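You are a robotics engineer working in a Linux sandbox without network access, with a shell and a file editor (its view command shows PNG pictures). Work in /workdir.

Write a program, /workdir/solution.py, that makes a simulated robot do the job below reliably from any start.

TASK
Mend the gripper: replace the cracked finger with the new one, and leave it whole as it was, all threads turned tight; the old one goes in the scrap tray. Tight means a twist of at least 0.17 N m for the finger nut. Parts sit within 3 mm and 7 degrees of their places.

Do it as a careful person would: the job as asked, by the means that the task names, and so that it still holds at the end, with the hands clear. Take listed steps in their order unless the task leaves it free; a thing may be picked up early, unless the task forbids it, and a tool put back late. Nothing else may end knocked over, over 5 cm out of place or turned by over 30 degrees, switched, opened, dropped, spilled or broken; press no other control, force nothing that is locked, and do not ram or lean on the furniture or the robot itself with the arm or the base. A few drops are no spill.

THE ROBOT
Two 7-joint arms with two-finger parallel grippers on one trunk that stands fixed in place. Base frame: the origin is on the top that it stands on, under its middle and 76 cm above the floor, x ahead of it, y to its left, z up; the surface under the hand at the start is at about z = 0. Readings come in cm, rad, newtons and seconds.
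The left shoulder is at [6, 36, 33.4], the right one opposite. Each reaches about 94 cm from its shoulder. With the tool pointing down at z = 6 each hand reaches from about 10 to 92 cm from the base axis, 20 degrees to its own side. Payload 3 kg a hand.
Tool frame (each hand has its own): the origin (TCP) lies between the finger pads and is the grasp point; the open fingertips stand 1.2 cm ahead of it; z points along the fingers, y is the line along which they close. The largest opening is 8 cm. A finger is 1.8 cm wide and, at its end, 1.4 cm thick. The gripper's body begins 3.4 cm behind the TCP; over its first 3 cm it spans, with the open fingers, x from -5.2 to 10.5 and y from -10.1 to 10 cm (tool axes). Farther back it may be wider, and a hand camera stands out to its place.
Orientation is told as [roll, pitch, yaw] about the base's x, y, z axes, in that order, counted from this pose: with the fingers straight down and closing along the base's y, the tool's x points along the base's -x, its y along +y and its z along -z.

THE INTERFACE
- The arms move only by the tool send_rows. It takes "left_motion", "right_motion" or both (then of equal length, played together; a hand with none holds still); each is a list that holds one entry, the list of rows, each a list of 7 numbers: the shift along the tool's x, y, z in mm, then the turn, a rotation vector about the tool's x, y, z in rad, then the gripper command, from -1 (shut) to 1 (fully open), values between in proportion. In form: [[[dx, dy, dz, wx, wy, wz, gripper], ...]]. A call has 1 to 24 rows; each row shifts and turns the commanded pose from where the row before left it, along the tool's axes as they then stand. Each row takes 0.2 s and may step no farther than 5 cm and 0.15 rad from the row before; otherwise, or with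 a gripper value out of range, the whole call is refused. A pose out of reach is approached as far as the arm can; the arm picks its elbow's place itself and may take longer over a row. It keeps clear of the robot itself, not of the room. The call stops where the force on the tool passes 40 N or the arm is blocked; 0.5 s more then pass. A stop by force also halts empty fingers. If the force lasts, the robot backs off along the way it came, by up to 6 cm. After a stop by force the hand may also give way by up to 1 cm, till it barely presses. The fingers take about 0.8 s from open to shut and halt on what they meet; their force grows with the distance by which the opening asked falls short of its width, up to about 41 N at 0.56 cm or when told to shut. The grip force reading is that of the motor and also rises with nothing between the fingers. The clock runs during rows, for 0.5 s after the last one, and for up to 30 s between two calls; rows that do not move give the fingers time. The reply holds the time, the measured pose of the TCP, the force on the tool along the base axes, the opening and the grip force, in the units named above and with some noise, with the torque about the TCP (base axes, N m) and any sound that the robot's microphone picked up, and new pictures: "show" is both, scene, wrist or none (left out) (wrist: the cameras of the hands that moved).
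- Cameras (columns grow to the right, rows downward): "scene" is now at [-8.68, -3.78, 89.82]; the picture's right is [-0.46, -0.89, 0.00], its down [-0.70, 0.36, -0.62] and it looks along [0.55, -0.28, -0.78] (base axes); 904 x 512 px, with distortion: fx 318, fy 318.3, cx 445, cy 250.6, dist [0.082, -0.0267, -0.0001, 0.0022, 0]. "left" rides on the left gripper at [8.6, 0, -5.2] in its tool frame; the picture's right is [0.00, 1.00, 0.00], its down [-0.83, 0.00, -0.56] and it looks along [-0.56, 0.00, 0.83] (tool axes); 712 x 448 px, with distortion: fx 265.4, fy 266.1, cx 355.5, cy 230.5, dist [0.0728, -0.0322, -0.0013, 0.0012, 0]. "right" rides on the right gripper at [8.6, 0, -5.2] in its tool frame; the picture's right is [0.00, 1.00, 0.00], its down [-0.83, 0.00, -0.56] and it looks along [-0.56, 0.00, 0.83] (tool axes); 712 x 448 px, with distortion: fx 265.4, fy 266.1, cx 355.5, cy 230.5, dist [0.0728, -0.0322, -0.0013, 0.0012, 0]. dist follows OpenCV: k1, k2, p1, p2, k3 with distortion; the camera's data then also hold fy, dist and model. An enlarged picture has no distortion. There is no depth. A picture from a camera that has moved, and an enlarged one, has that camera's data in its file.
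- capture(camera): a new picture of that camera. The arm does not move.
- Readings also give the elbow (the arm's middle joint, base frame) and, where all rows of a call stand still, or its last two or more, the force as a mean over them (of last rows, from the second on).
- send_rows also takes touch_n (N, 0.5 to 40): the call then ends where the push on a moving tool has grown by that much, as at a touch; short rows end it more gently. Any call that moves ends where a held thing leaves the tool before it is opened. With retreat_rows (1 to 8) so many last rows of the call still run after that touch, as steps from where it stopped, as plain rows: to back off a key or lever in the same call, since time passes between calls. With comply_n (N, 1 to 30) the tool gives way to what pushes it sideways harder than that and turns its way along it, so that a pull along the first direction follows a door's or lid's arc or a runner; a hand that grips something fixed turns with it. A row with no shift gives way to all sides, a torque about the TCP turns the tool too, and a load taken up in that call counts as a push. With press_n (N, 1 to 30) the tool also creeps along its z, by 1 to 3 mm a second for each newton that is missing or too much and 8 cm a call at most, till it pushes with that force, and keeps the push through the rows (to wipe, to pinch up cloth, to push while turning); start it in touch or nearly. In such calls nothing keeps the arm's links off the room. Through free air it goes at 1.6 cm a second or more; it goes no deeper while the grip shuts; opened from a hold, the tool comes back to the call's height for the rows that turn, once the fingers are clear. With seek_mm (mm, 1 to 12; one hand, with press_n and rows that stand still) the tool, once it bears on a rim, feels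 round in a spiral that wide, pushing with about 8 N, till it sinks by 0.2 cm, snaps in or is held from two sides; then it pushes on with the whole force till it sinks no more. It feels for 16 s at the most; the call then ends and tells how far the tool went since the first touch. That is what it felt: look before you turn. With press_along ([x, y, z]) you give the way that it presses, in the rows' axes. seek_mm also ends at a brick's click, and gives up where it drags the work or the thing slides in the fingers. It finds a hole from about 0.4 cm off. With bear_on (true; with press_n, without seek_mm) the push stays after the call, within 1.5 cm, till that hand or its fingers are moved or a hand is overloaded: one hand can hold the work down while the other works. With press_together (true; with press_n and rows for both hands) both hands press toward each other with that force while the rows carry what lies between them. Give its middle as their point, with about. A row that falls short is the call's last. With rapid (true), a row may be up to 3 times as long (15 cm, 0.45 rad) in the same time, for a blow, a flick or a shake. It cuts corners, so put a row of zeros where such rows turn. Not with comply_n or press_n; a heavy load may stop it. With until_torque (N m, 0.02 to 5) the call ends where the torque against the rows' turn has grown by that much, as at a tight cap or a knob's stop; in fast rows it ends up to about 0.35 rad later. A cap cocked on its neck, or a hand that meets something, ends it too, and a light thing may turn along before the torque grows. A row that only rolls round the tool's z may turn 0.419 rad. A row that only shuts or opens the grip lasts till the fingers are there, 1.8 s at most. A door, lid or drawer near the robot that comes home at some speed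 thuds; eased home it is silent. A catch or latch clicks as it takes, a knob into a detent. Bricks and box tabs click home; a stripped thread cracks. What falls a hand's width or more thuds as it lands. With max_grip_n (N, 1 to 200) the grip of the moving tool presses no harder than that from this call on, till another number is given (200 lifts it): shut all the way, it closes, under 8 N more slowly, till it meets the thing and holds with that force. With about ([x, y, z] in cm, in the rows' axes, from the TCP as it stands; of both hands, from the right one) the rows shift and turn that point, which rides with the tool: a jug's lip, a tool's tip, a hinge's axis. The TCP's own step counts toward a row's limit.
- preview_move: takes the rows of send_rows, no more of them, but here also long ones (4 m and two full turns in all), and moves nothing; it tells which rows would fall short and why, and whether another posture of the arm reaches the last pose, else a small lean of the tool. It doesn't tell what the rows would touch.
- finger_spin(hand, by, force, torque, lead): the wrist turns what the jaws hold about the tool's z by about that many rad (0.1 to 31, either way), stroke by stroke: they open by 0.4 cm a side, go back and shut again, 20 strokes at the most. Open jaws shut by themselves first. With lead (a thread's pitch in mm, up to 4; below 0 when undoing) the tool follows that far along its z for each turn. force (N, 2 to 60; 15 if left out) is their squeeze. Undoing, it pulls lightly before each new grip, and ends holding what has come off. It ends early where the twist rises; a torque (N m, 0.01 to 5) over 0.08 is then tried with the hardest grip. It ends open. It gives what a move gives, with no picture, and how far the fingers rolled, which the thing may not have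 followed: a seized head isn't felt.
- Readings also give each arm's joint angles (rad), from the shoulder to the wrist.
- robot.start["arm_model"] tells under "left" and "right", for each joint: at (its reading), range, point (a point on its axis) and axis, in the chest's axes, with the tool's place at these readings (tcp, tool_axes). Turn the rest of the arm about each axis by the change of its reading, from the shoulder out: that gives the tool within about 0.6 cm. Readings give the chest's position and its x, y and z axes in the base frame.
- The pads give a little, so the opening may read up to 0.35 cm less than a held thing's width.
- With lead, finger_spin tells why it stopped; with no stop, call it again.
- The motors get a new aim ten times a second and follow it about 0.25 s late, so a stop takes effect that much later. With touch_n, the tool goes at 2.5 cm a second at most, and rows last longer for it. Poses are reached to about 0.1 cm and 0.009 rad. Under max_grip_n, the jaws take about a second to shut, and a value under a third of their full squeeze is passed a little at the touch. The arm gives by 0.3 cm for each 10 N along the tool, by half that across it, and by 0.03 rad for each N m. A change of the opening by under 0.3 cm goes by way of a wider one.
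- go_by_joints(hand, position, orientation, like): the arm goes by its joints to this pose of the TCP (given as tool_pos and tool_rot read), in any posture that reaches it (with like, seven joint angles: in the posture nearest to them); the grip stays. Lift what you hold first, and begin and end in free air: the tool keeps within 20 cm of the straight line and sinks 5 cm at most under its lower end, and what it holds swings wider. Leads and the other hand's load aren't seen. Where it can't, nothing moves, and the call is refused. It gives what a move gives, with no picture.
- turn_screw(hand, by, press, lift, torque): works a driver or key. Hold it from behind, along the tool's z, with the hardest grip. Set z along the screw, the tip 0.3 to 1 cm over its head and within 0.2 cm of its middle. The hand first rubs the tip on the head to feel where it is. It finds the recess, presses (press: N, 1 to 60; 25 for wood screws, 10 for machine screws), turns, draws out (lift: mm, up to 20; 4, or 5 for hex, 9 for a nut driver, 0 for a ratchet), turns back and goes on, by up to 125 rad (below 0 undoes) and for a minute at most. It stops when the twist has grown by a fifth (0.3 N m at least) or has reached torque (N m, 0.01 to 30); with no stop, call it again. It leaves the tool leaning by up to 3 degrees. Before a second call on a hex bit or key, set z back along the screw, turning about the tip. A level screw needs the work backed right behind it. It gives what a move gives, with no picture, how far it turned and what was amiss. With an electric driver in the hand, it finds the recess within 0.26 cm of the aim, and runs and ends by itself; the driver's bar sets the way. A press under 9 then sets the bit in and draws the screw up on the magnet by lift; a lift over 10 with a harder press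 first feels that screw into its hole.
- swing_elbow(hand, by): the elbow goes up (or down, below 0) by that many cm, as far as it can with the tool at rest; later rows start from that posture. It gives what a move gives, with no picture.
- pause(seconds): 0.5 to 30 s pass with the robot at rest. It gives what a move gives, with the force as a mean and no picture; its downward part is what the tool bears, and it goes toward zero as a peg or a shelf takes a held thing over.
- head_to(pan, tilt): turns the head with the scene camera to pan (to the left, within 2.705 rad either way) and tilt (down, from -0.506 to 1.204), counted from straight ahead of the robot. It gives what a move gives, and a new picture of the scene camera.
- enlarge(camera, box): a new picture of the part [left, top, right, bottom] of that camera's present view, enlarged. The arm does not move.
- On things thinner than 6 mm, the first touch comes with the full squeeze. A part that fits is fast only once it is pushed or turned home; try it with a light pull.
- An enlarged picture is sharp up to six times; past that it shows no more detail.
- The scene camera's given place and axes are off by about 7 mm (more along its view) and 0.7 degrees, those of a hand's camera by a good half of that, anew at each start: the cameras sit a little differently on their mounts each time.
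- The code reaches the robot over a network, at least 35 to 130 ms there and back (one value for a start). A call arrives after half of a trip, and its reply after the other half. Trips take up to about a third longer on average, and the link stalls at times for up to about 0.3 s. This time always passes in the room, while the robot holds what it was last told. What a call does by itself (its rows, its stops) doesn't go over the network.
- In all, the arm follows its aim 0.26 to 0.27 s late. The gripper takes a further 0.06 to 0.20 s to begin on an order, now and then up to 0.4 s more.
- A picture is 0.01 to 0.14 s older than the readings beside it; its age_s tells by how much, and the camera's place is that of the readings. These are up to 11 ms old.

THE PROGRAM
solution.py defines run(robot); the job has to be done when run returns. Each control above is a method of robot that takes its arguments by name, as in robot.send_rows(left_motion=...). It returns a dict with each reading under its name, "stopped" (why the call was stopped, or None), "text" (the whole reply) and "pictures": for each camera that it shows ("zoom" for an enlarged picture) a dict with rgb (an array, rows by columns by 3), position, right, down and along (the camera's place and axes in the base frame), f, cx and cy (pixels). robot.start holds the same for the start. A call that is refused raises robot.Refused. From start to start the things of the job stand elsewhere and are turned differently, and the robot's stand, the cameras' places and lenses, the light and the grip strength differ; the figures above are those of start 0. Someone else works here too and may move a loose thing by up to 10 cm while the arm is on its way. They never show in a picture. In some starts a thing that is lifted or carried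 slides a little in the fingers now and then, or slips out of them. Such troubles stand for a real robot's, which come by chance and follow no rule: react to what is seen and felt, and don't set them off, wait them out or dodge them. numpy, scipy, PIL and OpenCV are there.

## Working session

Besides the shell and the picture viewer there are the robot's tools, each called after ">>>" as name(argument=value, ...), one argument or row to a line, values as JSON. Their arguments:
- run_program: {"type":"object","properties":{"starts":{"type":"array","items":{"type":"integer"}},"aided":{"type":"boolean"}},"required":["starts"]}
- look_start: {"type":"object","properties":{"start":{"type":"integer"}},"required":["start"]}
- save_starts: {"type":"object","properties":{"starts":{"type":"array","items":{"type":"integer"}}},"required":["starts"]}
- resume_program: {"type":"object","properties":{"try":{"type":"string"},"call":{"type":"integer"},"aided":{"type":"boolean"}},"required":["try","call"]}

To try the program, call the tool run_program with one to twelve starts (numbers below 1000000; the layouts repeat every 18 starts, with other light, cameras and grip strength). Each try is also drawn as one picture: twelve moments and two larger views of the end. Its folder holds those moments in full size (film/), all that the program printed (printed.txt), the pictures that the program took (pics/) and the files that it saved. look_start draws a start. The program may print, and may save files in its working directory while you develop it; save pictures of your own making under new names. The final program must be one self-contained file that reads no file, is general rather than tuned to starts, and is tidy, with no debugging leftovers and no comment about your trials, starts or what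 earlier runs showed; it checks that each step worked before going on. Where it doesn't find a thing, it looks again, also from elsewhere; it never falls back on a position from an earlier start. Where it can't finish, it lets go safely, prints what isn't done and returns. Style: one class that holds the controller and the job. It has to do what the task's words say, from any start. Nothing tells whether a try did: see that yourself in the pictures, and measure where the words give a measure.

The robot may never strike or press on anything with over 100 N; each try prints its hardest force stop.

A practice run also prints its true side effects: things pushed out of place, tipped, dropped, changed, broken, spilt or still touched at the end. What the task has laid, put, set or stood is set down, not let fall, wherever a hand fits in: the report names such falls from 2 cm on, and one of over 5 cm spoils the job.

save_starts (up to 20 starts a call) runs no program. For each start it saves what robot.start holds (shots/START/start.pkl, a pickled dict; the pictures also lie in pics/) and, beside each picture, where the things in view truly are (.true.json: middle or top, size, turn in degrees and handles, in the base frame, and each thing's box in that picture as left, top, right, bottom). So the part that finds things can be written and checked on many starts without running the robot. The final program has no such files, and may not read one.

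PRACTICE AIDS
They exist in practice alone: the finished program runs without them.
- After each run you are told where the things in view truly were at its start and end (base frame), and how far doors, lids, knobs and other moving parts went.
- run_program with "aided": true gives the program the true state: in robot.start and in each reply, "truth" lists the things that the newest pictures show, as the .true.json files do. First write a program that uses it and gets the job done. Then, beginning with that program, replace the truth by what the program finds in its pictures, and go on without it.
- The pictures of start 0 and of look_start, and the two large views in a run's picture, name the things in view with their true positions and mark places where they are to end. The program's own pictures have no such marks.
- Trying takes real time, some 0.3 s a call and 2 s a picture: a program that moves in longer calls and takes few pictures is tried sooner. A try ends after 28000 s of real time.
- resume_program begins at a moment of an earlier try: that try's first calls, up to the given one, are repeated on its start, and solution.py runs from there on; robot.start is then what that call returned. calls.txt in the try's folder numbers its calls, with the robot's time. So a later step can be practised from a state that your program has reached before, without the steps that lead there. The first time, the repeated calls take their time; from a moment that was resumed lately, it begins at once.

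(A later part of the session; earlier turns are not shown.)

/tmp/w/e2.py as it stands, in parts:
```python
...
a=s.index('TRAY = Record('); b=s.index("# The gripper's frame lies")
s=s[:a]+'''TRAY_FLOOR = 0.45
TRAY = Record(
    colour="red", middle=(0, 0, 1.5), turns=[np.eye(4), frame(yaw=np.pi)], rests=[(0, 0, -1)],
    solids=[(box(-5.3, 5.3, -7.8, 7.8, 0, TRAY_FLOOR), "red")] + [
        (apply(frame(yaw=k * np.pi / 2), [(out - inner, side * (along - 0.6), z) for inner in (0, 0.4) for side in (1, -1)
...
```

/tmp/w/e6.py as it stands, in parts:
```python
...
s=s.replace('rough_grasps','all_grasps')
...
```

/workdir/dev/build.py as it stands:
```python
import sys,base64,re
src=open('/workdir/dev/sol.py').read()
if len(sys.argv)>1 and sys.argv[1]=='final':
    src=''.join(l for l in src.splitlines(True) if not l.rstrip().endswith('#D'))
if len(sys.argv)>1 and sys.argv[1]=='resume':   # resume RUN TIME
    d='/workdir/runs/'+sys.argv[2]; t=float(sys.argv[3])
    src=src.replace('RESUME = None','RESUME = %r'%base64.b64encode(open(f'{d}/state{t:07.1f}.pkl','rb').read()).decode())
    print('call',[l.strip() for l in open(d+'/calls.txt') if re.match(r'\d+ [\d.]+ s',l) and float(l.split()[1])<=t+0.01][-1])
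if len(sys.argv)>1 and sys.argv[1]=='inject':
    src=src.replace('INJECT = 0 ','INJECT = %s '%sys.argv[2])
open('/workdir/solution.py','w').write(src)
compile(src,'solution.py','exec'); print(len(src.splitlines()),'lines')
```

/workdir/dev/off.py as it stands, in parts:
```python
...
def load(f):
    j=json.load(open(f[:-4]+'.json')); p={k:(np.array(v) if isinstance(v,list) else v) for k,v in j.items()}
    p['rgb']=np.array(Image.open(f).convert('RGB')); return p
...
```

```bash
cd /workdir && ls runs | tr '\n' ' '; echo; grep -l swing_elbow runs/*/calls.txt | head; ls dev; cat runs/009_start0/printed.txt | cut -c1-200 | head -50; python3 -c "
import pickle;s=pickle.load(open('shots/0/start.pkl','rb'));a=s['arm_model']['right']
for k in a: print(k,a[k])"
```

```text
002_start0 003_start0 004_start0 005_start0 006_start1 006_start10 006_start16 006_start4 007_start0 008_start0 009_start0 009_start7 010_start0 011_start0 012_start0 013_start0 014_start0 015_start0 016_start0 017_start0 017_start1 017_start2 017_start3 017_start4 017_start5 018_start1 018_start11 018_start12 018_start13 018_start14 018_start2 018_start3 018_start4 018_start5 018_start6 018_start8 018_start9 019_start1 020_start8 021_start0 021_start10 021_start11 021_start12 021_start15 021_start16 021_start17 021_start3 021_start6 021_start7 021_start8 021_start9 022_start7 023_start100 023_start101 023_start102 023_start103 023_start104 023_start105 023_start106 023_start107 023_start108 023_start109 023_start110 023_start7 024_start111 024_start112 024_start113 024_start114 024_start115 024_start116 024_start117 024_start118 024_start119 024_start12 024_start120 024_start7 025_start121 025_start122 025_start123 025_start124 025_start125 025_start126 025_start127 025_start128 025_start129 025_start130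 025_start131 025_start132 
runs/013_start0/calls.txt
runs/020_start8/calls.txt
base.py
build.py
e1.py
e10.py
e11.py
e12.py
e13.py
e2.py
e3.py
e4.py
e5.py
e6.py
e7.py
e8.py
e9.py
geo.py
geo2.py
lg.sh
mech.py
mj.py
mont.py
off.py
sol.py
sol_021.py
sol_024.py
sol_025.py
sol_v1.py
t1.py
t2.py
vis.py
at [-0.16232, -0.74857, 0.06807, 2.77822, 0.05166, 1.11143, -0.13526]
range [[-2.86234, 2.86234], [-1.72788, 1.72788], [-2.86234, 2.86234], [0.10472, 3.03687], [-2.86234, 2.86234], [-0.57596, 3.12414], [-3.64774, 2.07694]]
point [[6.0, -36.0, 0.0], [6.0, -36.0, 0.0], [-15.22, -32.53, 23.16], [-9.18, -32.95, 28.76], [28.6, -37.66, 19.11], [28.6, -37.66, 19.11], [37.32, -38.84, 8.41]]
axis [[0.0, 0.0, 1.0], [0.1615, 0.9869, 0.0], [-0.6716, 0.1099, 0.7327], [0.112, 0.9926, -0.0463], [0.8881, -0.1209, -0.4435], [0.1349, 0.9909, 0.0], [-0.0001, 0.0, -1.0]]
slides [False, False, False, False, False, False, False]
tcp [37.32, -38.84, -1.59]
tool_axes [[-1.0, 0.0, 0.0001], [0.0, 1.0, 0.0], [-0.0001, 0.0, -1.0]]
```

```bash
cd /workdir && awk '$1>355 && $1<395' runs/023_start7/log.txt | grep -v "shows\|stroke\|refine\|guesses" | cut -c1-230 | head -24; grep -H "leant" runs/025_start132/log.txt runs/02[45]_*/log.txt | cut -c1-200 | sort -u | head; awk '$1>1050 && $1<1200' runs/025_start132/log.txt | grep -v "shows\|stroke\|refine\|guesses\|  hold" | cut -c1-170 | head -40
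```

```text
  357.8    approach 3 [0.02 0.02 0.04] q3 0.038
  359.3    shut clamp bar 6.54 21.0 [-0.6, -0.2, -0.4]
  362.0       TRUE clamp bar (57.5, -21.0, 14.0, 45.0, 0)
  366.5       TRUE clamp bar (67.9, -27.1, 10.1, 135.0, 0)
  367.6    hold clamp bar [-0.17  0.03 -0.06 -0.43 -0.63 -0.35] support 1.0 w 6.54
  367.6   carry clamp bar goal [ 68.09 -27.07   0.8  135.41   0.     0.  ] tool [ 68.06 -26.99   2.45 134.97  12.09  -0.45]
  368.9       TRUE clamp bar (68.2, -27.2, 9.5, 135.0, 1)
  372.6       TRUE clamp bar (68.2, -27.1, 2.3, 135.0, 1)
  375.0       TRUE clamp bar (68.6, -26.9, 2.1, 135.0, 1)
  375.0    .. stopped in row 10 (right hand): the arm was blocked (forearm on something outside); the commanded pose is now  ['the right forearm leant on something, up to 47 N', 'hardest press of base, trunk or arm so far: 47 N'] 
  375.0    set down clamp bar 0.64 [-0.7, -0.5, 0.2]
  376.2       TRUE clamp bar (68.6, -26.9, 1.5, 135.0, 0)
  376.2    ..  ['the right forearm leant on something, up to 13 N', 'hardest press of base, trunk or arm so far: 47 N'] [0.4, -0.3, 0.0]
  377.7    ..  ['the right forearm leant on something, up to 7 N', 'hardest press of base, trunk or arm so far: 47 N'] [-0.4, -0.2, 0.0]
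  378.8    ..  ['hardest press of base, trunk or arm so far: 47 N'] [0.3, 0.0, 0.3]
  378.8 STEP take off the cracked finger
  381.9    ..  ['hardest press of base, trunk or arm so far: 47 N'] [0.1, 0.3, 0.1]
  382.9    ..  ['hardest press of base, trunk or arm so far: 47 N'] [0.2, 0.4, 0.5]
  386.6    ..  ['hardest press of base, trunk or arm so far: 47 N'] [-0.2, 0.5, 0.0]
  387.4    ..  ['hardest press of base, trunk or arm so far: 47 N'] [0.1, 0.1, -0.5]
  388.5    ..  ['hardest press of base, trunk or arm so far: 47 N'] [-0.6, 0.0, 0.1]
  390.5    ..  ['hardest press of base, trunk or arm so far: 47 N'] [-0.2, -1.1, 0.3]
  391.5    ..  ['hardest press of base, trunk or arm so far: 47 N'] [-0.1, 0.5, 0.0]
  393.5    ..  ['hardest press of base, trunk or arm so far: 47 N'] [0.3, 0.3, 0.3]
runs/025_start130/log.txt: 1046.9    .. stopped in row 6 (right hand): the arm was blocked (upper arm on something outside); the commanded pose is now ['the right forearm leant on something, up to 22 
runs/025_start130/log.txt: 1047.7    ..  ['the right upper arm leant on something, up to 11 N'] [0.1, 0.1, -0.3]
runs/025_start131/log.txt:  936.9    .. stopped in row 2 (right hand): the arm was blocked (upper arm on something outside); the commanded pose is now ['the right forearm leant on something, up to 10 
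runs/025_start132/log.txt: 1083.8    .. stopped in row 7 (right hand): the arm was blocked (upper arm on something outside); the commanded pose is now ['the right upper arm leant on something, up to 4
 1051.5   search finger nut [(np.float64(0.86), array([ 73.5, -13.4,   2.3]))]
 1060.6    confirm finger nut 0.91
 1060.6   FOUND finger nut loose [ 73.44 -13.49   2.27] [  73.44  -13.47    4.07  177.47    0.09 -179.47]
 1073.3   inspect 1 [-0.01  -0.021  0.002  0.   ] support 0.88 [-0.01  0.08  0.   -0.    0.04 -0.05  0.   -0.   -0.   -0.    0.    0.  ]
 1073.3   plan finger nut 4.58 grasp [ -0.86   0.     0.1  180.   -59.68 180.  ] 1.6 tool [ 72.85 -12.83   3.96 133.    60.12   0.62]
 1083.8    .. stopped in row 7 (right hand): the arm was blocked (upper arm on something outside); the commanded pose is now ['the right upper arm leant on something, up 
 1083.8 TROUBLE put on the finger nut the hand met something on its way to the finger nut
 1083.8 STEP put on the finger nut
 1087.1    ..  ['hardest press of base, trunk or arm so far: 45 N'] [-0.6, 0.7, -0.9]
 1087.1    POSTURE [1.463, 1.292, -1.211, 1.712, 0.127, 0.679, -1.592]
 1092.6    ..  ['hardest press of base, trunk or arm so far: 45 N'] [0.7, -0.4, -0.6]
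 1094.3    ..  ['hardest press of base, trunk or arm so far: 45 N'] [0.3, 0.3, -0.1]
 1097.7    straightened [0.36, 0.194, -0.014, 1.682, 0.005, 1.269, -0.003] None
 1102.4    ..  ['hardest press of base, trunk or arm so far: 45 N'] [-0.2, -0.3, 0.0]
 1103.5    ..  ['hardest press of base, trunk or arm so far: 45 N'] [-0.3, 0.7, 0.8]
 1103.5   search finger nut []
 1105.7    ..  ['hardest press of base, trunk or arm so far: 45 N'] [0.4, 0.3, -0.9]
 1106.8    ..  ['hardest press of base, trunk or arm so far: 45 N'] [0.6, 0.2, 0.3]
 1106.8   search finger nut [(np.float64(0.89), array([ 73.5, -13.5,   2.2]))]
 1109.3    ..  ['hardest press of base, trunk or arm so far: 45 N'] [0.1, 0.2, 0.3]
 1110.4    ..  ['hardest press of base, trunk or arm so far: 45 N'] [0.2, -0.1, -0.2]
 1114.4    ..  ['hardest press of base, trunk or arm so far: 45 N'] [0.1, 1.0, -0.3]
 1115.5    ..  ['hardest press of base, trunk or arm so far: 45 N'] [-0.1, 0.6, -0.5]
 1115.5    confirm finger nut 0.94
 1115.5   FOUND finger nut loose [ 73.45 -13.48   2.26] [  73.45  -13.48    4.06 -152.23   -0.1  -179.87]
 1120.2    ..  ['hardest press of base, trunk or arm so far: 45 N'] [0.1, -0.5, 0.4]
 1121.1    ..  ['hardest press of base, trunk or arm so far: 45 N'] [0.2, -0.4, 0.8]
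 1122.2    ..  ['hardest press of base, trunk or arm so far: 45 N'] [-0.3, -0.4, 0.1]
 1124.2    ..  ['hardest press of base, trunk or arm so far: 45 N'] [0.1, 0.4, 0.3]
 1125.2    ..  ['hardest press of base, trunk or arm so far: 45 N'] [0.6, -0.1, 0.2]
 1127.3    ..  ['hardest press of base, trunk or arm so far: 45 N'] [-0.2, 0.6, -0.1]
 1128.4    ..  ['hardest press of base, trunk or arm so far: 45 N'] [-0.4, -0.3, 0.4]
 1128.4   inspect 1 [ 0.007  0.009 -0.006 -0.002] support 0.88 [-0.01  0.08  0.   -0.    0.05 -0.05  0.    0.   -0.   -0.   -0.   -0.  ]
 1128.4   plan finger nut 4.54 grasp [ -0.86   0.     0.1  180.   -59.68 180.  ] 1.6 tool [ 72.79 -12.92   3.96 140.52  59.76   0.29]
 1134.7    ..  ['hardest press of base, trunk or arm so far: 45 N'] [-0.2, 0.5, 0.3]
 1135.7    ..  ['hardest press of base, trunk or arm so far: 45 N'] [0.3, -0.1, -0.2]
 1139.8    ..  ['hardest press of base, trunk or arm so far: 45 N'] [0.3, -0.4, 0.2]
 1141.0    ..  ['hardest press of base, trunk or arm so far: 45 N'] [0.0, 0.5, -0.5]
 1142.0    ..  ['hardest press of base, trunk or arm so far: 45 N'] [-0.3, 0.2, -0.2]
 1143.1    ..  ['hardest press of base, trunk or arm so far: 45 N'] [-0.6, -0.4, 0.2]
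```

```bash
cd /workdir && grep -l "leant" runs/*/log.txt | tr '\n' ' '; echo; grep -n swing runs/013_start0/calls.txt runs/020_start8/calls.txt | head; grep -n -B3 -A6 "swing" dev/e1[0-3].py | head -70; cut -c1-200 runs/020_start8/printed.txt | head -30; grep -i -h "swing\|elbow" runs/013_start0/log.txt runs/020_start8/log.txt runs/013_start0/printed.txt | cut -c1-220 | head -20
```

```text
runs/012_start0/log.txt runs/023_start7/log.txt runs/025_start130/log.txt runs/025_start131/log.txt runs/025_start132/log.txt 
runs/013_start0/calls.txt:413:413 622.5 s swing_elbow
runs/013_start0/calls.txt:415:415 625.7 s swing_elbow
runs/020_start8/calls.txt:250:250 420.6 s swing_elbow
dev/e12.py-11-    b=B(robot); b.yaw=-59; b.g[h]=-1
dev/e12.py-12-    xy=np.array([58.97,-22.4])
dev/e12.py-13-    b.move(h,g=gw(3.6)); E(b,'before')
dev/e12.py:14:    b.last=b.r.swing_elbow(hand=h,by=25); E(b,'swung'); log(b.last['text'].split('right_elbow')[1])
dev/e12.py:15:    roll(b,h,-2.5);E(b,'rolled'); b.last=b.r.swing_elbow(hand=h,by=25); E(b,'swung'); b.move(h,extra=1); E(b,'still')
dev/e12.py-16-    for i in range(3):
dev/e12.py-17-        roll(b,h,2);E(b,'+2'); roll(b,h,-4);E(b,'-4'); roll(b,h,2); E(b,'+2')
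dev/e12.py-18-    fine(b,np.r_[xy,14.5]); log(TT(b,xy))
dev/e12.py-19-    for T0 in (0.15,0.25,0.3,0.4,0.5,0.7,1.0):
dev/e12.py-20-        b.move(h,g=-1,max_grip_n=200,extra=1); y0=b.last['right_tool_rot'][2]
dev/e12.py-21-        roll(b,h,1.2,rate=0.05,until_torque=T0); st=b.last['stopped']
t: 419.4
left_tool_pos: [45.0, 29.94, 42.33]
left_tool_rot: [0.0, 0.0, 0.0]
left_ft_force: [0.0, -0.2, 0.5]
left_ft_torque: [-0.04, 0.01, 0.02]
left_grip_width: 7.99
left_gripper_force: 0.0
left_joint angles: [0.358, -0.529, -0.168, 2.351, -0.087, 1.314, 0.236]
left_elbow: [-1.89, 40.6, 64.45]
right_tool_pos: [43.0, -33.19, 13.19]
right_tool_rot: [0.206, -0.258, 1.784]
right_ft_force: [1.5, 0.3, 0.7]
right_ft_torque: [0.0, -0.08, -0.01]
right_grip_width: 3.74
right_gripper_force: 0.1
right_joint angles: [1.583, 0.36, -1.527, 2.601, 0.717, 0.951, -2.351]
right_elbow: [13.99, -24.54, 62.93]
chest position: [0.01, 0.0, 33.41]
chest axes: [[1.0, 0.0, 0.0], [0.0, 1.0, 0.0], [0.0, 0.0, 1.0]]
head pan, tilt: [-0.396, 0.918]
stops so far: 1, the hardest at 40 N
stopped (right hand): the force on the tool passed its limit at 40 N (the readings are from after the stop); the commanded pose is now the measured one
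start 419.4 [43.0, -33.19, 13.19] [0.206, -0.258, 1.784] [1.583, 0.36, -1.527, 2.601, 0.717, 0.951, -2.351] [13.99, -24.54, 62.93] [1.5, 0.3, 0.7] stopped (right hand): the force on the tool passed it
swing 420.6 [42.97, -33.27, 13.2] [0.206, -0.258, 1.785] [1.571, 0.166, -1.534, 2.623, 0.508, 0.846, -2.201] [14.27, -30.56, 64.3] [1.0, 0.9, -0.4] Nonegrep: runs/020_start8/log.txt: No such file or directory
```

```bash
cd /workdir && ls runs/025_start130/film | tr '\n' ' '; python3 - <<'E'
import cv2,glob,numpy as np
fs=sorted(glob.glob('/workdir/runs/025_start130/film/*'))
ims=[cv2.resize(cv2.imread(f),(640,400)) for f in (fs[3],fs[8],fs[-2],fs[-1])]
cv2.imwrite('/workdir/pics/m.png',np.vstack([np.hstack(ims[:2]),np.hstack(ims[2:])]))
E
```

```text
00_0s.png 01_49s.png 02_84s.png 03_144s.png 04_224s.png 05_346s.png 06_478s.png 07_655s.png 08_806s.png 09_998s.png 10_1169s.png 11_1394s.png 
```

View /workdir/pics/m.png

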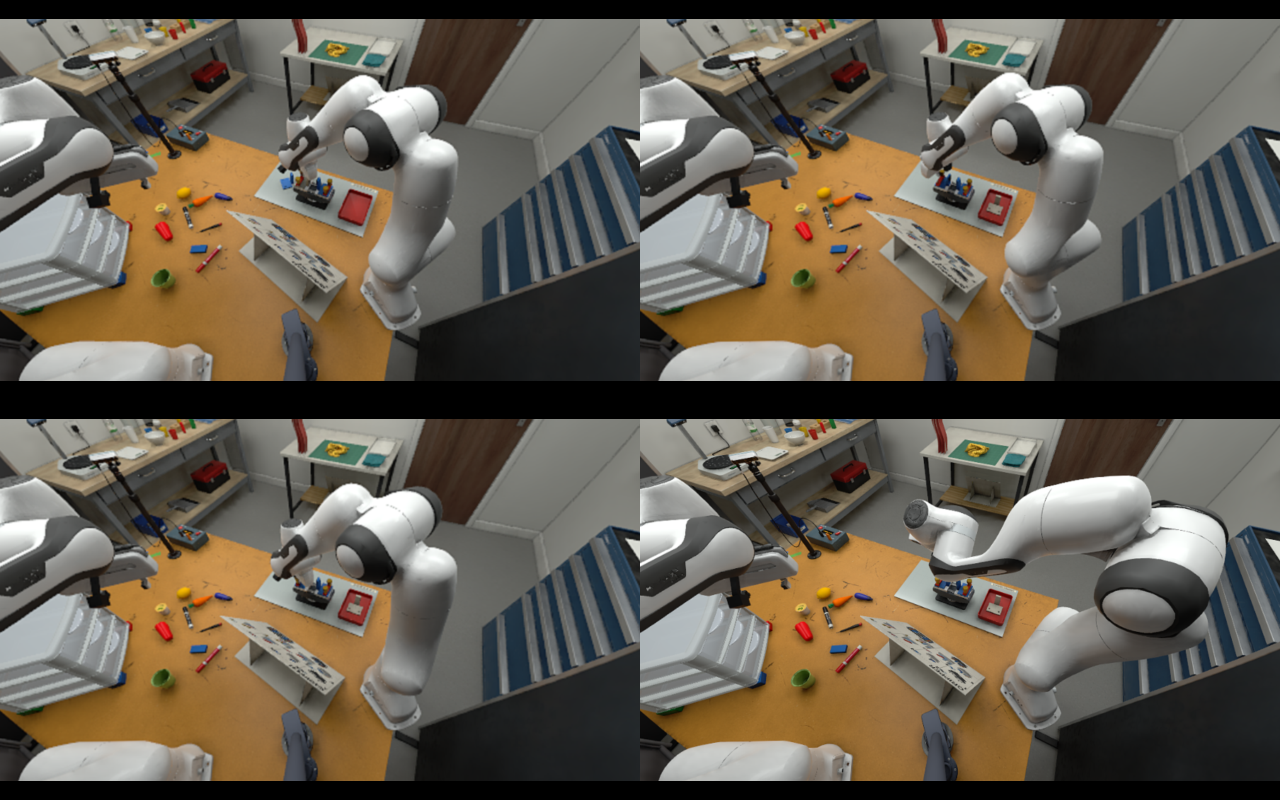

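```bash
cd /workdir && python3 dev/build.py && wc -l dev/sol.py && sed -n 1,420p dev/sol.py
```

```text
1496 lines
1496 dev/sol.py
"""Replaces the cracked finger of a parallel gripper that stands on a service board.

The right hand does the job and its camera does the looking. Every part is a few convex solids with a
colour: they are matched to pictures to find the part, and they are the obstacles that moves are planned
round. Lengths are in cm, angles in rad, and poses are 4 x 4 matrices in the base frame.
"""
from itertools import product
from types import SimpleNamespace as Record

import cv2
import numpy as np
from numpy.linalg import inv, norm
from scipy.ndimage import gaussian_filter1d
from scipy.optimize import least_squares
from scipy.spatial import ConvexHull
from scipy.spatial.transform import Rotation
LOG = open("log.txt", "w")  #D
INJECT = 0  #D
import warnings; warnings.filterwarnings("ignore", "Gimbal")  #D
np.set_printoptions(precision=3, suppress=True, linewidth=200)  #D


# ---------------------------------------------------------------- geometry

def frame(at=(0, 0, 0), yaw=0.0, pitch=0.0, roll=0.0):
    pose = np.eye(4)
    pose[:3, :3], pose[:3, 3] = Rotation.from_euler("ZYX", [yaw, pitch, roll]).as_matrix(), at
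    return pose


def nudge(shift, turn):
    pose = np.eye(4)
    pose[:3, :3], pose[:3, 3] = cv2.Rodrigues(np.array(turn, float))[0], shift
    return pose


def turn_of(pose):
    return Rotation.from_matrix(pose[:3, :3]).as_rotvec()


def yaw_of(pose):
    return np.arctan2(pose[1, 0], pose[0, 0])


def apply(pose, points):
    return np.asarray(points, float) @ pose[:3, :3].T + pose[:3, 3]


def shifted(pose, shift):
    pose = pose.copy()
    pose[:3, 3] += shift
    return pose


def raised(pose, height):
    return shifted(pose, (0, 0, height))


def adjusted(pose, pivot, x):
    """The pose shifted by x[:3] and turned by x[3:6] about a pivot, both along the axes of that pivot."""
    return pivot @ nudge(x[:3], x[3:6]) @ inv(pivot) @ pose


def box(x0, x1, y0, y1, z0, z1):
    return np.array([[x, y, z] for x in (x0, x1) for y in (y0, y1) for z in (z0, z1)], float)


def lathe(*rings, sides=24):
    angles = np.arange(sides) * 2 * np.pi / sides
    return np.vstack([np.c_[r * np.cos(angles), r * np.sin(angles), np.full(sides, z)] for r, z in rings])


def placed(pose, solids):
    return [(apply(pose, corners), colour) for corners, colour in solids]


def corners_of(solids):
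    return np.vstack([corners for corners, _ in solids])


def size_of(kind):
    return norm(corners_of(kind.solids) - kind.middle, axis=1).max()


def tilt_of(part):
    return np.arccos(min(1, max((part.pose @ turn)[2, 2] for turn in part.kind.turns)))


def crossing(eyes, rays):
    """The point nearest to some lines, and how far it is from the farthest of them."""
    across = [np.eye(3) - np.outer(ray, ray) / (ray @ ray) for ray in rays]
    point = np.linalg.solve(sum(across) + 1e-9 * np.eye(3), sum(a @ eye for a, eye in zip(across, eyes)))
    return point, max(norm(a @ (point - eye)) for a, eye in zip(across, eyes))


def planes_of(corners):
    return np.unique(ConvexHull(corners).equations.round(5), axis=0)


def skin(corners, gap):
    """Points about gap apart on the surface of the box round the corners."""
    low, high = corners.min(0), corners.max(0)
    axes = [np.linspace(a, b, int(np.ceil((b - a) / gap)) + 1) for a, b in zip(low, high)]
    points = np.stack(np.meshgrid(*axes), -1).reshape(-1, 3)
    return points[((points == low) | (points == high)).any(1)]


def first(items):
    return items[0]


def ramp(x, low, high):
    return np.clip((x - low) / (high - low), 0, 1)


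# ---------------------------------------------------------------- the hand and the parts

FINGERS_DOWN = np.diag([-1.0, 1.0, -1.0, 1.0])
PAD = box(-0.9, 0.9, 0, 1.4, -0.9, 1.27)
KNUCKLE = box(-1.05, 1.05, 0.4, 2.6, -3.4, -1.4)
HAND_BODY = np.vstack([skin(box(-2.5, 2.5, -10.2, 10.2, -10, -3.4), 1.0),
                       skin(box(-5.4, -2.5, -2.5, 2.5, -10, -4.6), 1.0),
                       skin(box(2.5, 10.6, -2.5, 2.5, -10, -4.4), 1.0),
                       lathe((5, -11), (7.5, -12.5), (10, -13), (10, -15), (9, -18), (9, -22), sides=40)])


def grasps(at, yaws, leans, backs, width, opening, cost=0.0):
    """Tool poses in a part's frame: the jaws shut on the origin of the pose at, which lies back ahead of the TCP."""
    return [Record(pose=at @ frame(yaw=yaw, pitch=lean) @ FINGERS_DOWN @ frame((0, 0, -back)), width=width,
                   opening=opening, cost=cost + 0.5 * abs(lean) + 0.4 * k)
            for yaw in yaws for lean in leans for k, back in enumerate(backs)]


def either_way(*angles):
    return [sign * angle for angle in angles for sign in (1, -1)]


def finger(colour, pad_colour):
    """Origin under the plate, between its holes; x points away from the blade."""
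    blade = np.array([[x, y, z] for x, z in ((-4.8, 0), (-3.3, 0), (-3.3, 0.8), (-4.8, 6.4), (-4.12, 6.4))
                      for y in (-1.19, 1.19)])
    leans = [0, *either_way(0.3, 0.6, 0.9, 1.15)]
    return Record(
        colour=colour, middle=(-1.8, 0, 2.2), force=40, tip=0.7, turns=[np.eye(4)],
        marks=[(-2.2, y, 0.8) for y in (-2.3, 2.3)],
        sites=[(-4.45, 0, 5.4), (-4.1, 0, 2.8)] + [(x, y, 0.4) for x in (0.5, -2.5) for y in (-2.4, 2.4)],
        solids=[(box(-3.4, 1.47, -3.28, 3.28, 0, 0.8), colour), (blade, colour),
                (box(-5.1, -4.8, -1.1, 1.1, 3.2, 6.2), pad_colour)],
        rests=[(0, 0, -1), (-1, 0, -0.094), (0, 0.937, 0.35), (0, -0.937, 0.35), (0.708, 0, 0.706)],
        grasps=grasps(frame((-4.45, 0, 5.2)), (0, np.pi), leans, (0.5, 1.1), 2.38, 3.8)
        + grasps(frame((-4.48, 0, 5.0), pitch=-0.033), either_way(np.pi / 2), leans, [0.5], 1.2, 2.8, cost=0.8)
        + grasps(frame((-4.3, 0, 3.6), pitch=-1.8), (0, np.pi), leans[:5], [0.4], 2.38, 3.8, cost=1.5))


OLD_FINGER, NEW_FINGER = finger("beige", "beige"), finger("blue", None)
BAR = Record(
    colour="red", middle=(0, 0, 0.6), force=30, tip=0.65, marks=[(0, 0, 1.2)],
    sites=[(0, y, 0.6) for y in (0, -2.4, 2.4)],
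    solids=[(box(-0.87, 0.87, -3.28, 3.28, 0, 1.2), "red")],
    turns=[frame((0, 0, 0.6), yaw, pitch) @ frame((0, 0, -0.6)) for yaw in (0, np.pi) for pitch in (0, np.pi)],
    rests=[(0, 0, -1), (1, 0, 0)],
    # The pads stay a gap above the bar's underside, as the finger beneath it is just as wide.
    grasps=[grasps(frame((x * np.sign(lean), 0, gap - apply(frame(pitch=lean) @ FINGERS_DOWN, PAD)[:, 2].min())),
                   [0], [lean], [0], 6.56, 8, cost)[0]
            for lean in either_way(0.2, 0.5, 0.8, 1.05) for x, gap, cost in ((0.25, 0.25, 0), (0.25, 0.45, 0.4), (0.85, 0.25, 1.5))
            if x < abs(lean) + 0.1])
NUT = Record(
    colour="brass", middle=(0, 0, 1.8), force=25, tip=0.25, marks=[(0, 0, 3.2)],
    sites=[(0, 0, 2.5), (0, 0, 0.8)],
    solids=[(lathe((0.8, 0), (0.8, 1.9)), "brass"), (lathe((1.17, 1.9), (1.17, 2.98), (1.05, 3.2)), "brass")],
    turns=[frame(yaw=k * np.pi / 8) for k in range(16)],
    rests=[(0, 0, -1), (0.98, 0, -0.19), (1, 0, 0), (0, 0, 1)],
    grasps=grasps(frame((0, 0, 2.55)), [0], [0, *either_way(0.3, 0.55, 0.8, 1.05)], (0.45, 0.8), 2.3, 3.6)
    + grasps(frame((0, 0, 0.6)), [0], either_way(2.1, 2.35, 2.6), [1.0], 1.6, 3.6))
TRAY_FLOOR = 0.45
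TRAY = Record(
    colour="red", middle=(0, 0, 1.5), turns=[np.eye(4), frame(yaw=np.pi)], rests=[(0, 0, -1)],
    solids=[(box(-5.3, 5.3, -7.8, 7.8, 0, TRAY_FLOOR), "red")] + [
        (apply(frame(yaw=k * np.pi / 2), [(out - inner, side * (along - 0.6), z) for inner in (0, 0.4) for side in (1, -1)
                                          for out, along, z in ((x - 0.7, y - 0.7, 0), (x, y, 3))]), "red")
        for k, (x, y) in enumerate(((6, 8.5), (8.5, 6)) * 2)])

# The gripper's frame lies on top of its carriages, with x toward the cracked finger.
GRIPPER_HEIGHT, BOARD_THICKNESS = 8.8, 0.9
HOUSING = [(box(-9.5, 9.5, -3.7, 3.7, -GRIPPER_HEIGHT, -0.1), None),
           (box(-7.8, 7.8, -5.1, 5.1, -GRIPPER_HEIGHT, -7.6), None)]
STUD_X, STUD_Y, STUD_TOP = 6.8, 2.3, 3.2
BAR_SEAT, NUT_SEAT = 0.8, 2.0
THREAD_LENGTH, THREAD_PITCH = 0.7, 0.1
TIGHT = 0.17
TIGHTENING_GRIP = 32  # N; the pads slip at about twice that twist, which spares the thread
NUT_OPENING = 3.1


class GripperRepair:
    def __init__(self, robot):
        self.robot = robot
        self.now = robot.start
        self.aim = self.tool()
        self.opening = self.jaw_order = 8
        self.arm = self.now["arm_model"]["right"]
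        self.chest = np.eye(4)
        self.chest[:3, :3], self.chest[:3, 3] = np.transpose(self.now["chest axes"]), self.now["chest position"]
        self.shoulder = apply(self.chest, self.arm["point"][0])
        self.lens = self.now["pictures"]["right"]
        self.mount = inv(self.aim) @ self.camera_pose(self.lens)
        self.mount_error = np.eye(4)
        self.white, self.board_warmth = None, 0.0
        self.gripper = self.board = self.held = None
        self.keep_out = []
        self.rearward = []  # the yaw at which the jaws hide nothing of the board from the camera, once it is known

        def part(name, kind, seat, state="mounted"):
            return Record(name=name, kind=kind, seat=seat, state=state, pose=None, hold=None, grasp=None, width=None)

        near, far = frame((STUD_X, 0, 0)), frame((-STUD_X, 0, 0), np.pi)
        self.old = part("cracked finger", OLD_FINGER, near)
        self.new = part("new finger", NEW_FINGER, near, "lost")
        self.bar = part("clamp bar", BAR, raised(near, BAR_SEAT))
        self.nuts, self.far_nuts = ([part("finger nut", NUT, side @ frame((0, y, NUT_SEAT))) for y in (-STUD_Y, STUD_Y)]
                                    for side in (near, far))
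        self.tray = part("scrap tray", TRAY, None, "lost")
        self.parts = [self.old, self.new, self.bar, *self.nuts, *self.far_nuts, self.tray,
                      part("sound finger", NEW_FINGER, far), part("clamp bar", BAR, raised(far, BAR_SEAT))]
        self.truth, self.drops, self.rng = {}, 0, np.random.default_rng(int(self.lens["f"] * 1000))  #D

    def log(self, *words):  #D
        print(f"{self.now['t']:7.1f}", *words, file=LOG, flush=True)  #D
    def pp(self, pose):  #D
        return np.r_[pose[:3, 3], np.degrees(Rotation.from_matrix(pose[:3, :3]).as_euler("ZYX"))].round(2)  #D
    def note_truth(self, reply):  #D
        now = {}  #D
        for x in reply.get("truth", []):  #D
            if "centre" in x and x["name"] in ("finger nut", "clamp bar", "cracked finger", "new finger", "gripper", "scrap tray", "gripper leaflet"):  #D
                now.setdefault(x["name"], []).append((*x["centre"], x["yaw"], x["tilt"]))  #D
        for name, items in now.items():  #D
            old = self.truth.setdefault(name, [])  #D
            for it in items:  #D
                if not any(norm(np.subtract(it[:3], o[:3])) < 0.35 and abs(it[4] - o[4]) < 3 for o in old):  #D
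                    self.log("      TRUE", name, it); old.append(it)  #D
    def draw(self, view, solids, tag):  #D
        im = np.ascontiguousarray(view.rgb.astype(np.uint8)[:, :, ::-1])  #D
        for corners, colour in solids:  #D
            cv2.polylines(im, [cv2.convexHull((self.project(view, corners) * 16).astype(np.int32))], True, (0, 255, 0), 1, cv2.LINE_AA, 4)  #D
        cv2.imwrite(f"d{self.now['t']:07.1f}_{tag}.jpg", im)  #D
    # ------------------------------------------------------------ moving

    def tool(self, hand="right"):
        roll, pitch, yaw = self.now[hand + "_tool_rot"]
        return frame(self.now[hand + "_tool_pos"], yaw, pitch, roll) @ FINGERS_DOWN

    def azimuth(self, at):
        return np.arctan2(at[1] - self.shoulder[1], at[0] - self.shoulder[0])

    def yaw_range(self, at):
        """The least and the greatest yaw that the wrist allows over a point, with some room to spare."""
        low, high = self.arm["range"][6]
        return self.azimuth(at) - high + 0.45, self.azimuth(at) - low - 0.35

    def angles(self, pose):
        """Yaw, pitch and roll of a tool pose, the yaw counted the way the wrist can turn."""
        yaw, pitch, roll = Rotation.from_matrix((pose @ FINGERS_DOWN)[:3, :3]).as_euler("ZYX")
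        middle = np.mean(self.yaw_range(pose[:3, 3]))
        return np.array([middle + (yaw - middle + np.pi) % (2 * np.pi) - np.pi, pitch, roll])

    def posture(self, pose):
        """Joint angles that reach a pose with the elbow on top, and how far they stay from their limits."""
        azimuth = self.azimuth(pose[:3, 3])
        joints = np.array([azimuth, 0.3, 0, 2.0, 0, 0.9, azimuth - self.angles(pose)[0]])
        home = np.eye(4)
        home[:3, :3], home[:3, 3] = np.transpose(self.arm["tool_axes"]), self.arm["tcp"]
        for _ in range(25):
            chain, lines = self.chest, []
            for point, axis, angle in zip(self.arm["point"], np.array(self.arm["axis"]), joints - self.arm["at"]):
                lines.append((apply(chain, point), chain[:3, :3] @ axis))
                chain = chain @ nudge(point, axis * angle) @ nudge(np.negative(point), (0, 0, 0))
            tool = chain @ home
            error = np.r_[(pose[:3, 3] - tool[:3, 3]) / 30, turn_of(pose @ inv(tool))]
            if norm(error) < 0.003:
                low, high = np.transpose(self.arm["range"])
                return joints, min((joints - low).min(), (high - joints).min(), joints[3] - 0.55)
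            points, axes = np.transpose(lines, (1, 0, 2))
            jacobian = np.c_[np.cross(axes, tool[:3, 3] - points) / 30, axes].T
            jacobian[:, 2] = 0
            joints += np.clip(np.linalg.lstsq(jacobian, error, rcond=None)[0], -0.4, 0.4)
        return joints, -1.0

    def path(self, start, goal, step, turn):
        angles = self.angles(start)
        shift, change = goal[:3, 3] - start[:3, 3], self.angles(goal) - angles
        count = int(max(1, np.ceil(norm(shift) / step), np.ceil(abs(change).sum() / turn)))
        return [frame(start[:3, 3] + shift * k / count, *(angles + change * k / count)) @ FINGERS_DOWN
                for k in range(1, count + 1)]

    def send(self, steps, **options):
        """Plays steps (shift, turn) given in the tool's axes. False if a touch or twist that was asked for ended them."""
        if INJECT and self.held and len(steps) > 3 and not options and self.drops < 3 and self.rng.random() < INJECT:  #D
            self.drops += 1; cut = steps[:self.rng.integers(1, len(steps))]; self.send(cut, show="none")  #D
            part, self.held = self.held, None; part.state, part.pose = "lost", self.tool() @ part.hold  #D
            self.log("INJECT", part.name, apply(inv(self.gripper), apply(part.pose, part.kind.middle)).round(1))  #D
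            self.open_jaws(min(8, part.width + 1.0)); self.move(still=3); self.shut_jaws(part.kind.force)  #D
            raise RuntimeError(f"the {part.name} was dropped on purpose")  #D
        for k in range(0, len(steps), 24):
            rows = [[*map(float, np.r_[shift * 10, turn].round(3)), round(self.jaw_order / 4 - 1, 3)]
                    for shift, turn in steps[k:k + 24]]
            self.now = self.robot.send_rows(right_motion=[rows], **options)
            self.note_truth(self.now)  #D
            extra = [l for l in self.now["text"].split("\n") if not l.startswith(("t:", "left", "right_", "chest", "head", "right joints", "stopped", "stops so far"))]  #D
            if extra or self.now["stopped"]: self.log("   ..", (self.now["stopped"] or "")[:110], extra, self.now["right_ft_force"])  #D
            for shift, turn in steps[k:k + 24]:
                self.aim = self.aim @ nudge(shift, turn)
            stopped = self.now["stopped"] or ""
            short = "out of reach" in self.now["text"] or norm(self.tool()[:3, 3] - self.aim[:3, 3]) > 1.5
            if stopped or short:
                self.aim = self.tool()
            if self.held and ("left the tool" in stopped or self.now["right_grip_width"] < 0.6 * self.held.width):
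                part, self.held = self.held, None
                part.state, part.pose = "lost", self.tool() @ part.hold
                raise RuntimeError(f"the {part.name} slipped out of the hand")
            if stopped and options.keys() & {"touch_n", "until_torque", "seek_mm"}:
                return False
            if stopped or short:
                raise RuntimeError("the arm did not get to its goal")
        return True

    def move(self, *goals, step=4.0, still=0, **options):
        """Goes through the poses in straight lines."""
        steps, aim, rest = [], self.aim, (np.zeros(3), np.zeros(3))
        for goal in goals:
            if np.allclose(goal, aim, atol=0.004):
                continue
            steps += [rest] * bool(steps)
            for pose in self.path(aim, goal, step, 0.14):
                change = inv(aim) @ pose
                steps.append((change[:3, 3].round(2), turn_of(change).round(3)))
                aim = aim @ nudge(*steps[-1])
        return self.send(steps + [rest] * still or [rest], **options)

    def roll(self, angle, advance=0.0, **options):
        """Turns about the tool's z (clockwise from above for angles over 0) and advances along it."""
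        shares = np.linspace(0, 1, int(abs(angle) / 0.41) + 2)
        shifts, turns = np.diff((shares * advance).round(2)), np.diff((shares * angle).round(3))
        return self.send([(np.array([0, 0, s]), np.array([0, 0, t])) for s, t in zip(shifts, turns)], **options)

    def open_jaws(self, width):
        self.opening = self.jaw_order = width
        self.move(still=1)

    def shut_jaws(self, force):
        self.jaw_order = 0
        self.move(max_grip_n=force)
        self.opening = self.now["right_grip_width"]
        return self.opening

    def straighten(self):
        """Puts the elbow back on top. The hand swings wide meanwhile, so this is done high up and well out."""
        azimuth = self.azimuth(self.aim[:3, 3])
        pose = frame(self.shoulder + (62 * np.cos(azimuth), 62 * np.sin(azimuth), 5), azimuth) @ FINGERS_DOWN
        self.move(raised(self.aim, max(0, pose[2, 3] - self.aim[2, 3])), pose)
        self.now = self.robot.go_by_joints(hand="right", position=pose[:3, 3].tolist(), orientation=[0, 0, float(azimuth)],
                                           like=self.posture(pose)[0].tolist())
        self.log("   straightened", self.now["right_joint angles"], self.now["stopped"])  #D
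        self.aim = self.tool()
        if self.now["stopped"]:
            raise RuntimeError("the arm was stopped while it changed its posture")

    def route(self, goal, inward):
        """Corners of the lowest clear way to a pose, its middle drawn that far toward the shoulder, and poses on it."""
        walls, points, ends = self.walls(aloft=True), self.hand_points(), [self.aim, goal]
        if inward:
            middle = self.path(self.aim, goal, 1, 0.1)
            middle = middle[len(middle) // 2]
            azimuth = self.azimuth(middle[:3, 3])
            ends.insert(1, shifted(middle, (-inward * np.cos(azimuth), -inward * np.sin(azimuth), 0)))
        for height in np.arange(min(pose[2, 3] for pose in ends), 70, 0.5):
            corners = [raised(pose, max(0, height - pose[2, 3])) for pose in ends]
            poses = corners[:1] + [pose for leg in zip(corners, corners[1:]) for pose in self.path(*leg, 1.5, 0.12)]
            if all(self.room(pose, points, walls) > 0.9 for pose in poses):
                return corners, poses
        raise RuntimeError("there is no clear way for the hand")

    def travel(self, goal, opening=None):
        """Goes up, across and down to a pose, no higher than it takes to clear everything."""
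        if abs(self.now["right_joint angles"][2]) > 0.9 and not self.held:
            self.log("   POSTURE", self.now["right_joint angles"])  #D
            self.straighten()
        if opening:
            self.opening = self.jaw_order = opening
        for inward in (0, 8, 16):
            corners, poses = self.route(goal, inward)
            if all(self.posture(pose)[1] > 0 for pose in poses[3::4]):
                break
        if inward: self.log("   inward", inward)  #D
        self.move(*corners, goal, step=3 if self.held else 4, still=1)

    def approach(self, goal, point=(0, 0, 0), tolerance=0.05):
        """Comes down to a pose in short steps that take out the arm's play at a point of the tool's frame."""
        bias = np.zeros(3)
        for k, height in enumerate((1.0, 0.6, 0.3, 0, 0, 0)):
            if not self.move(shifted(raised(goal, height), bias), step=0.5, still=1, touch_n=4):
                return False
            error = apply(raised(goal, height), point) - apply(self.tool(), point)
            if k >= 3 and norm(error[:2]) < tolerance:
                break
            bias += 0.7 * error
        self.log("   approach", k, error.round(2), "q3", self.now["right_joint angles"][2])  #D
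        return True

    # ------------------------------------------------------------ keeping clear

    def level(self):
        """Height of the board's top."""
        return self.gripper[2, 3] - GRIPPER_HEIGHT

    def studs(self, side):
        """The stretch of the two studs of one side that no part covers."""
        found = []
        for y in (-STUD_Y, STUD_Y):
            on = [p.kind for p in self.parts if p.state == "mounted" and p.seat[0, 3] * side > 0 and p.seat[1, 3] * y > -1]
            if not any(kind is NUT for kind in on):
```

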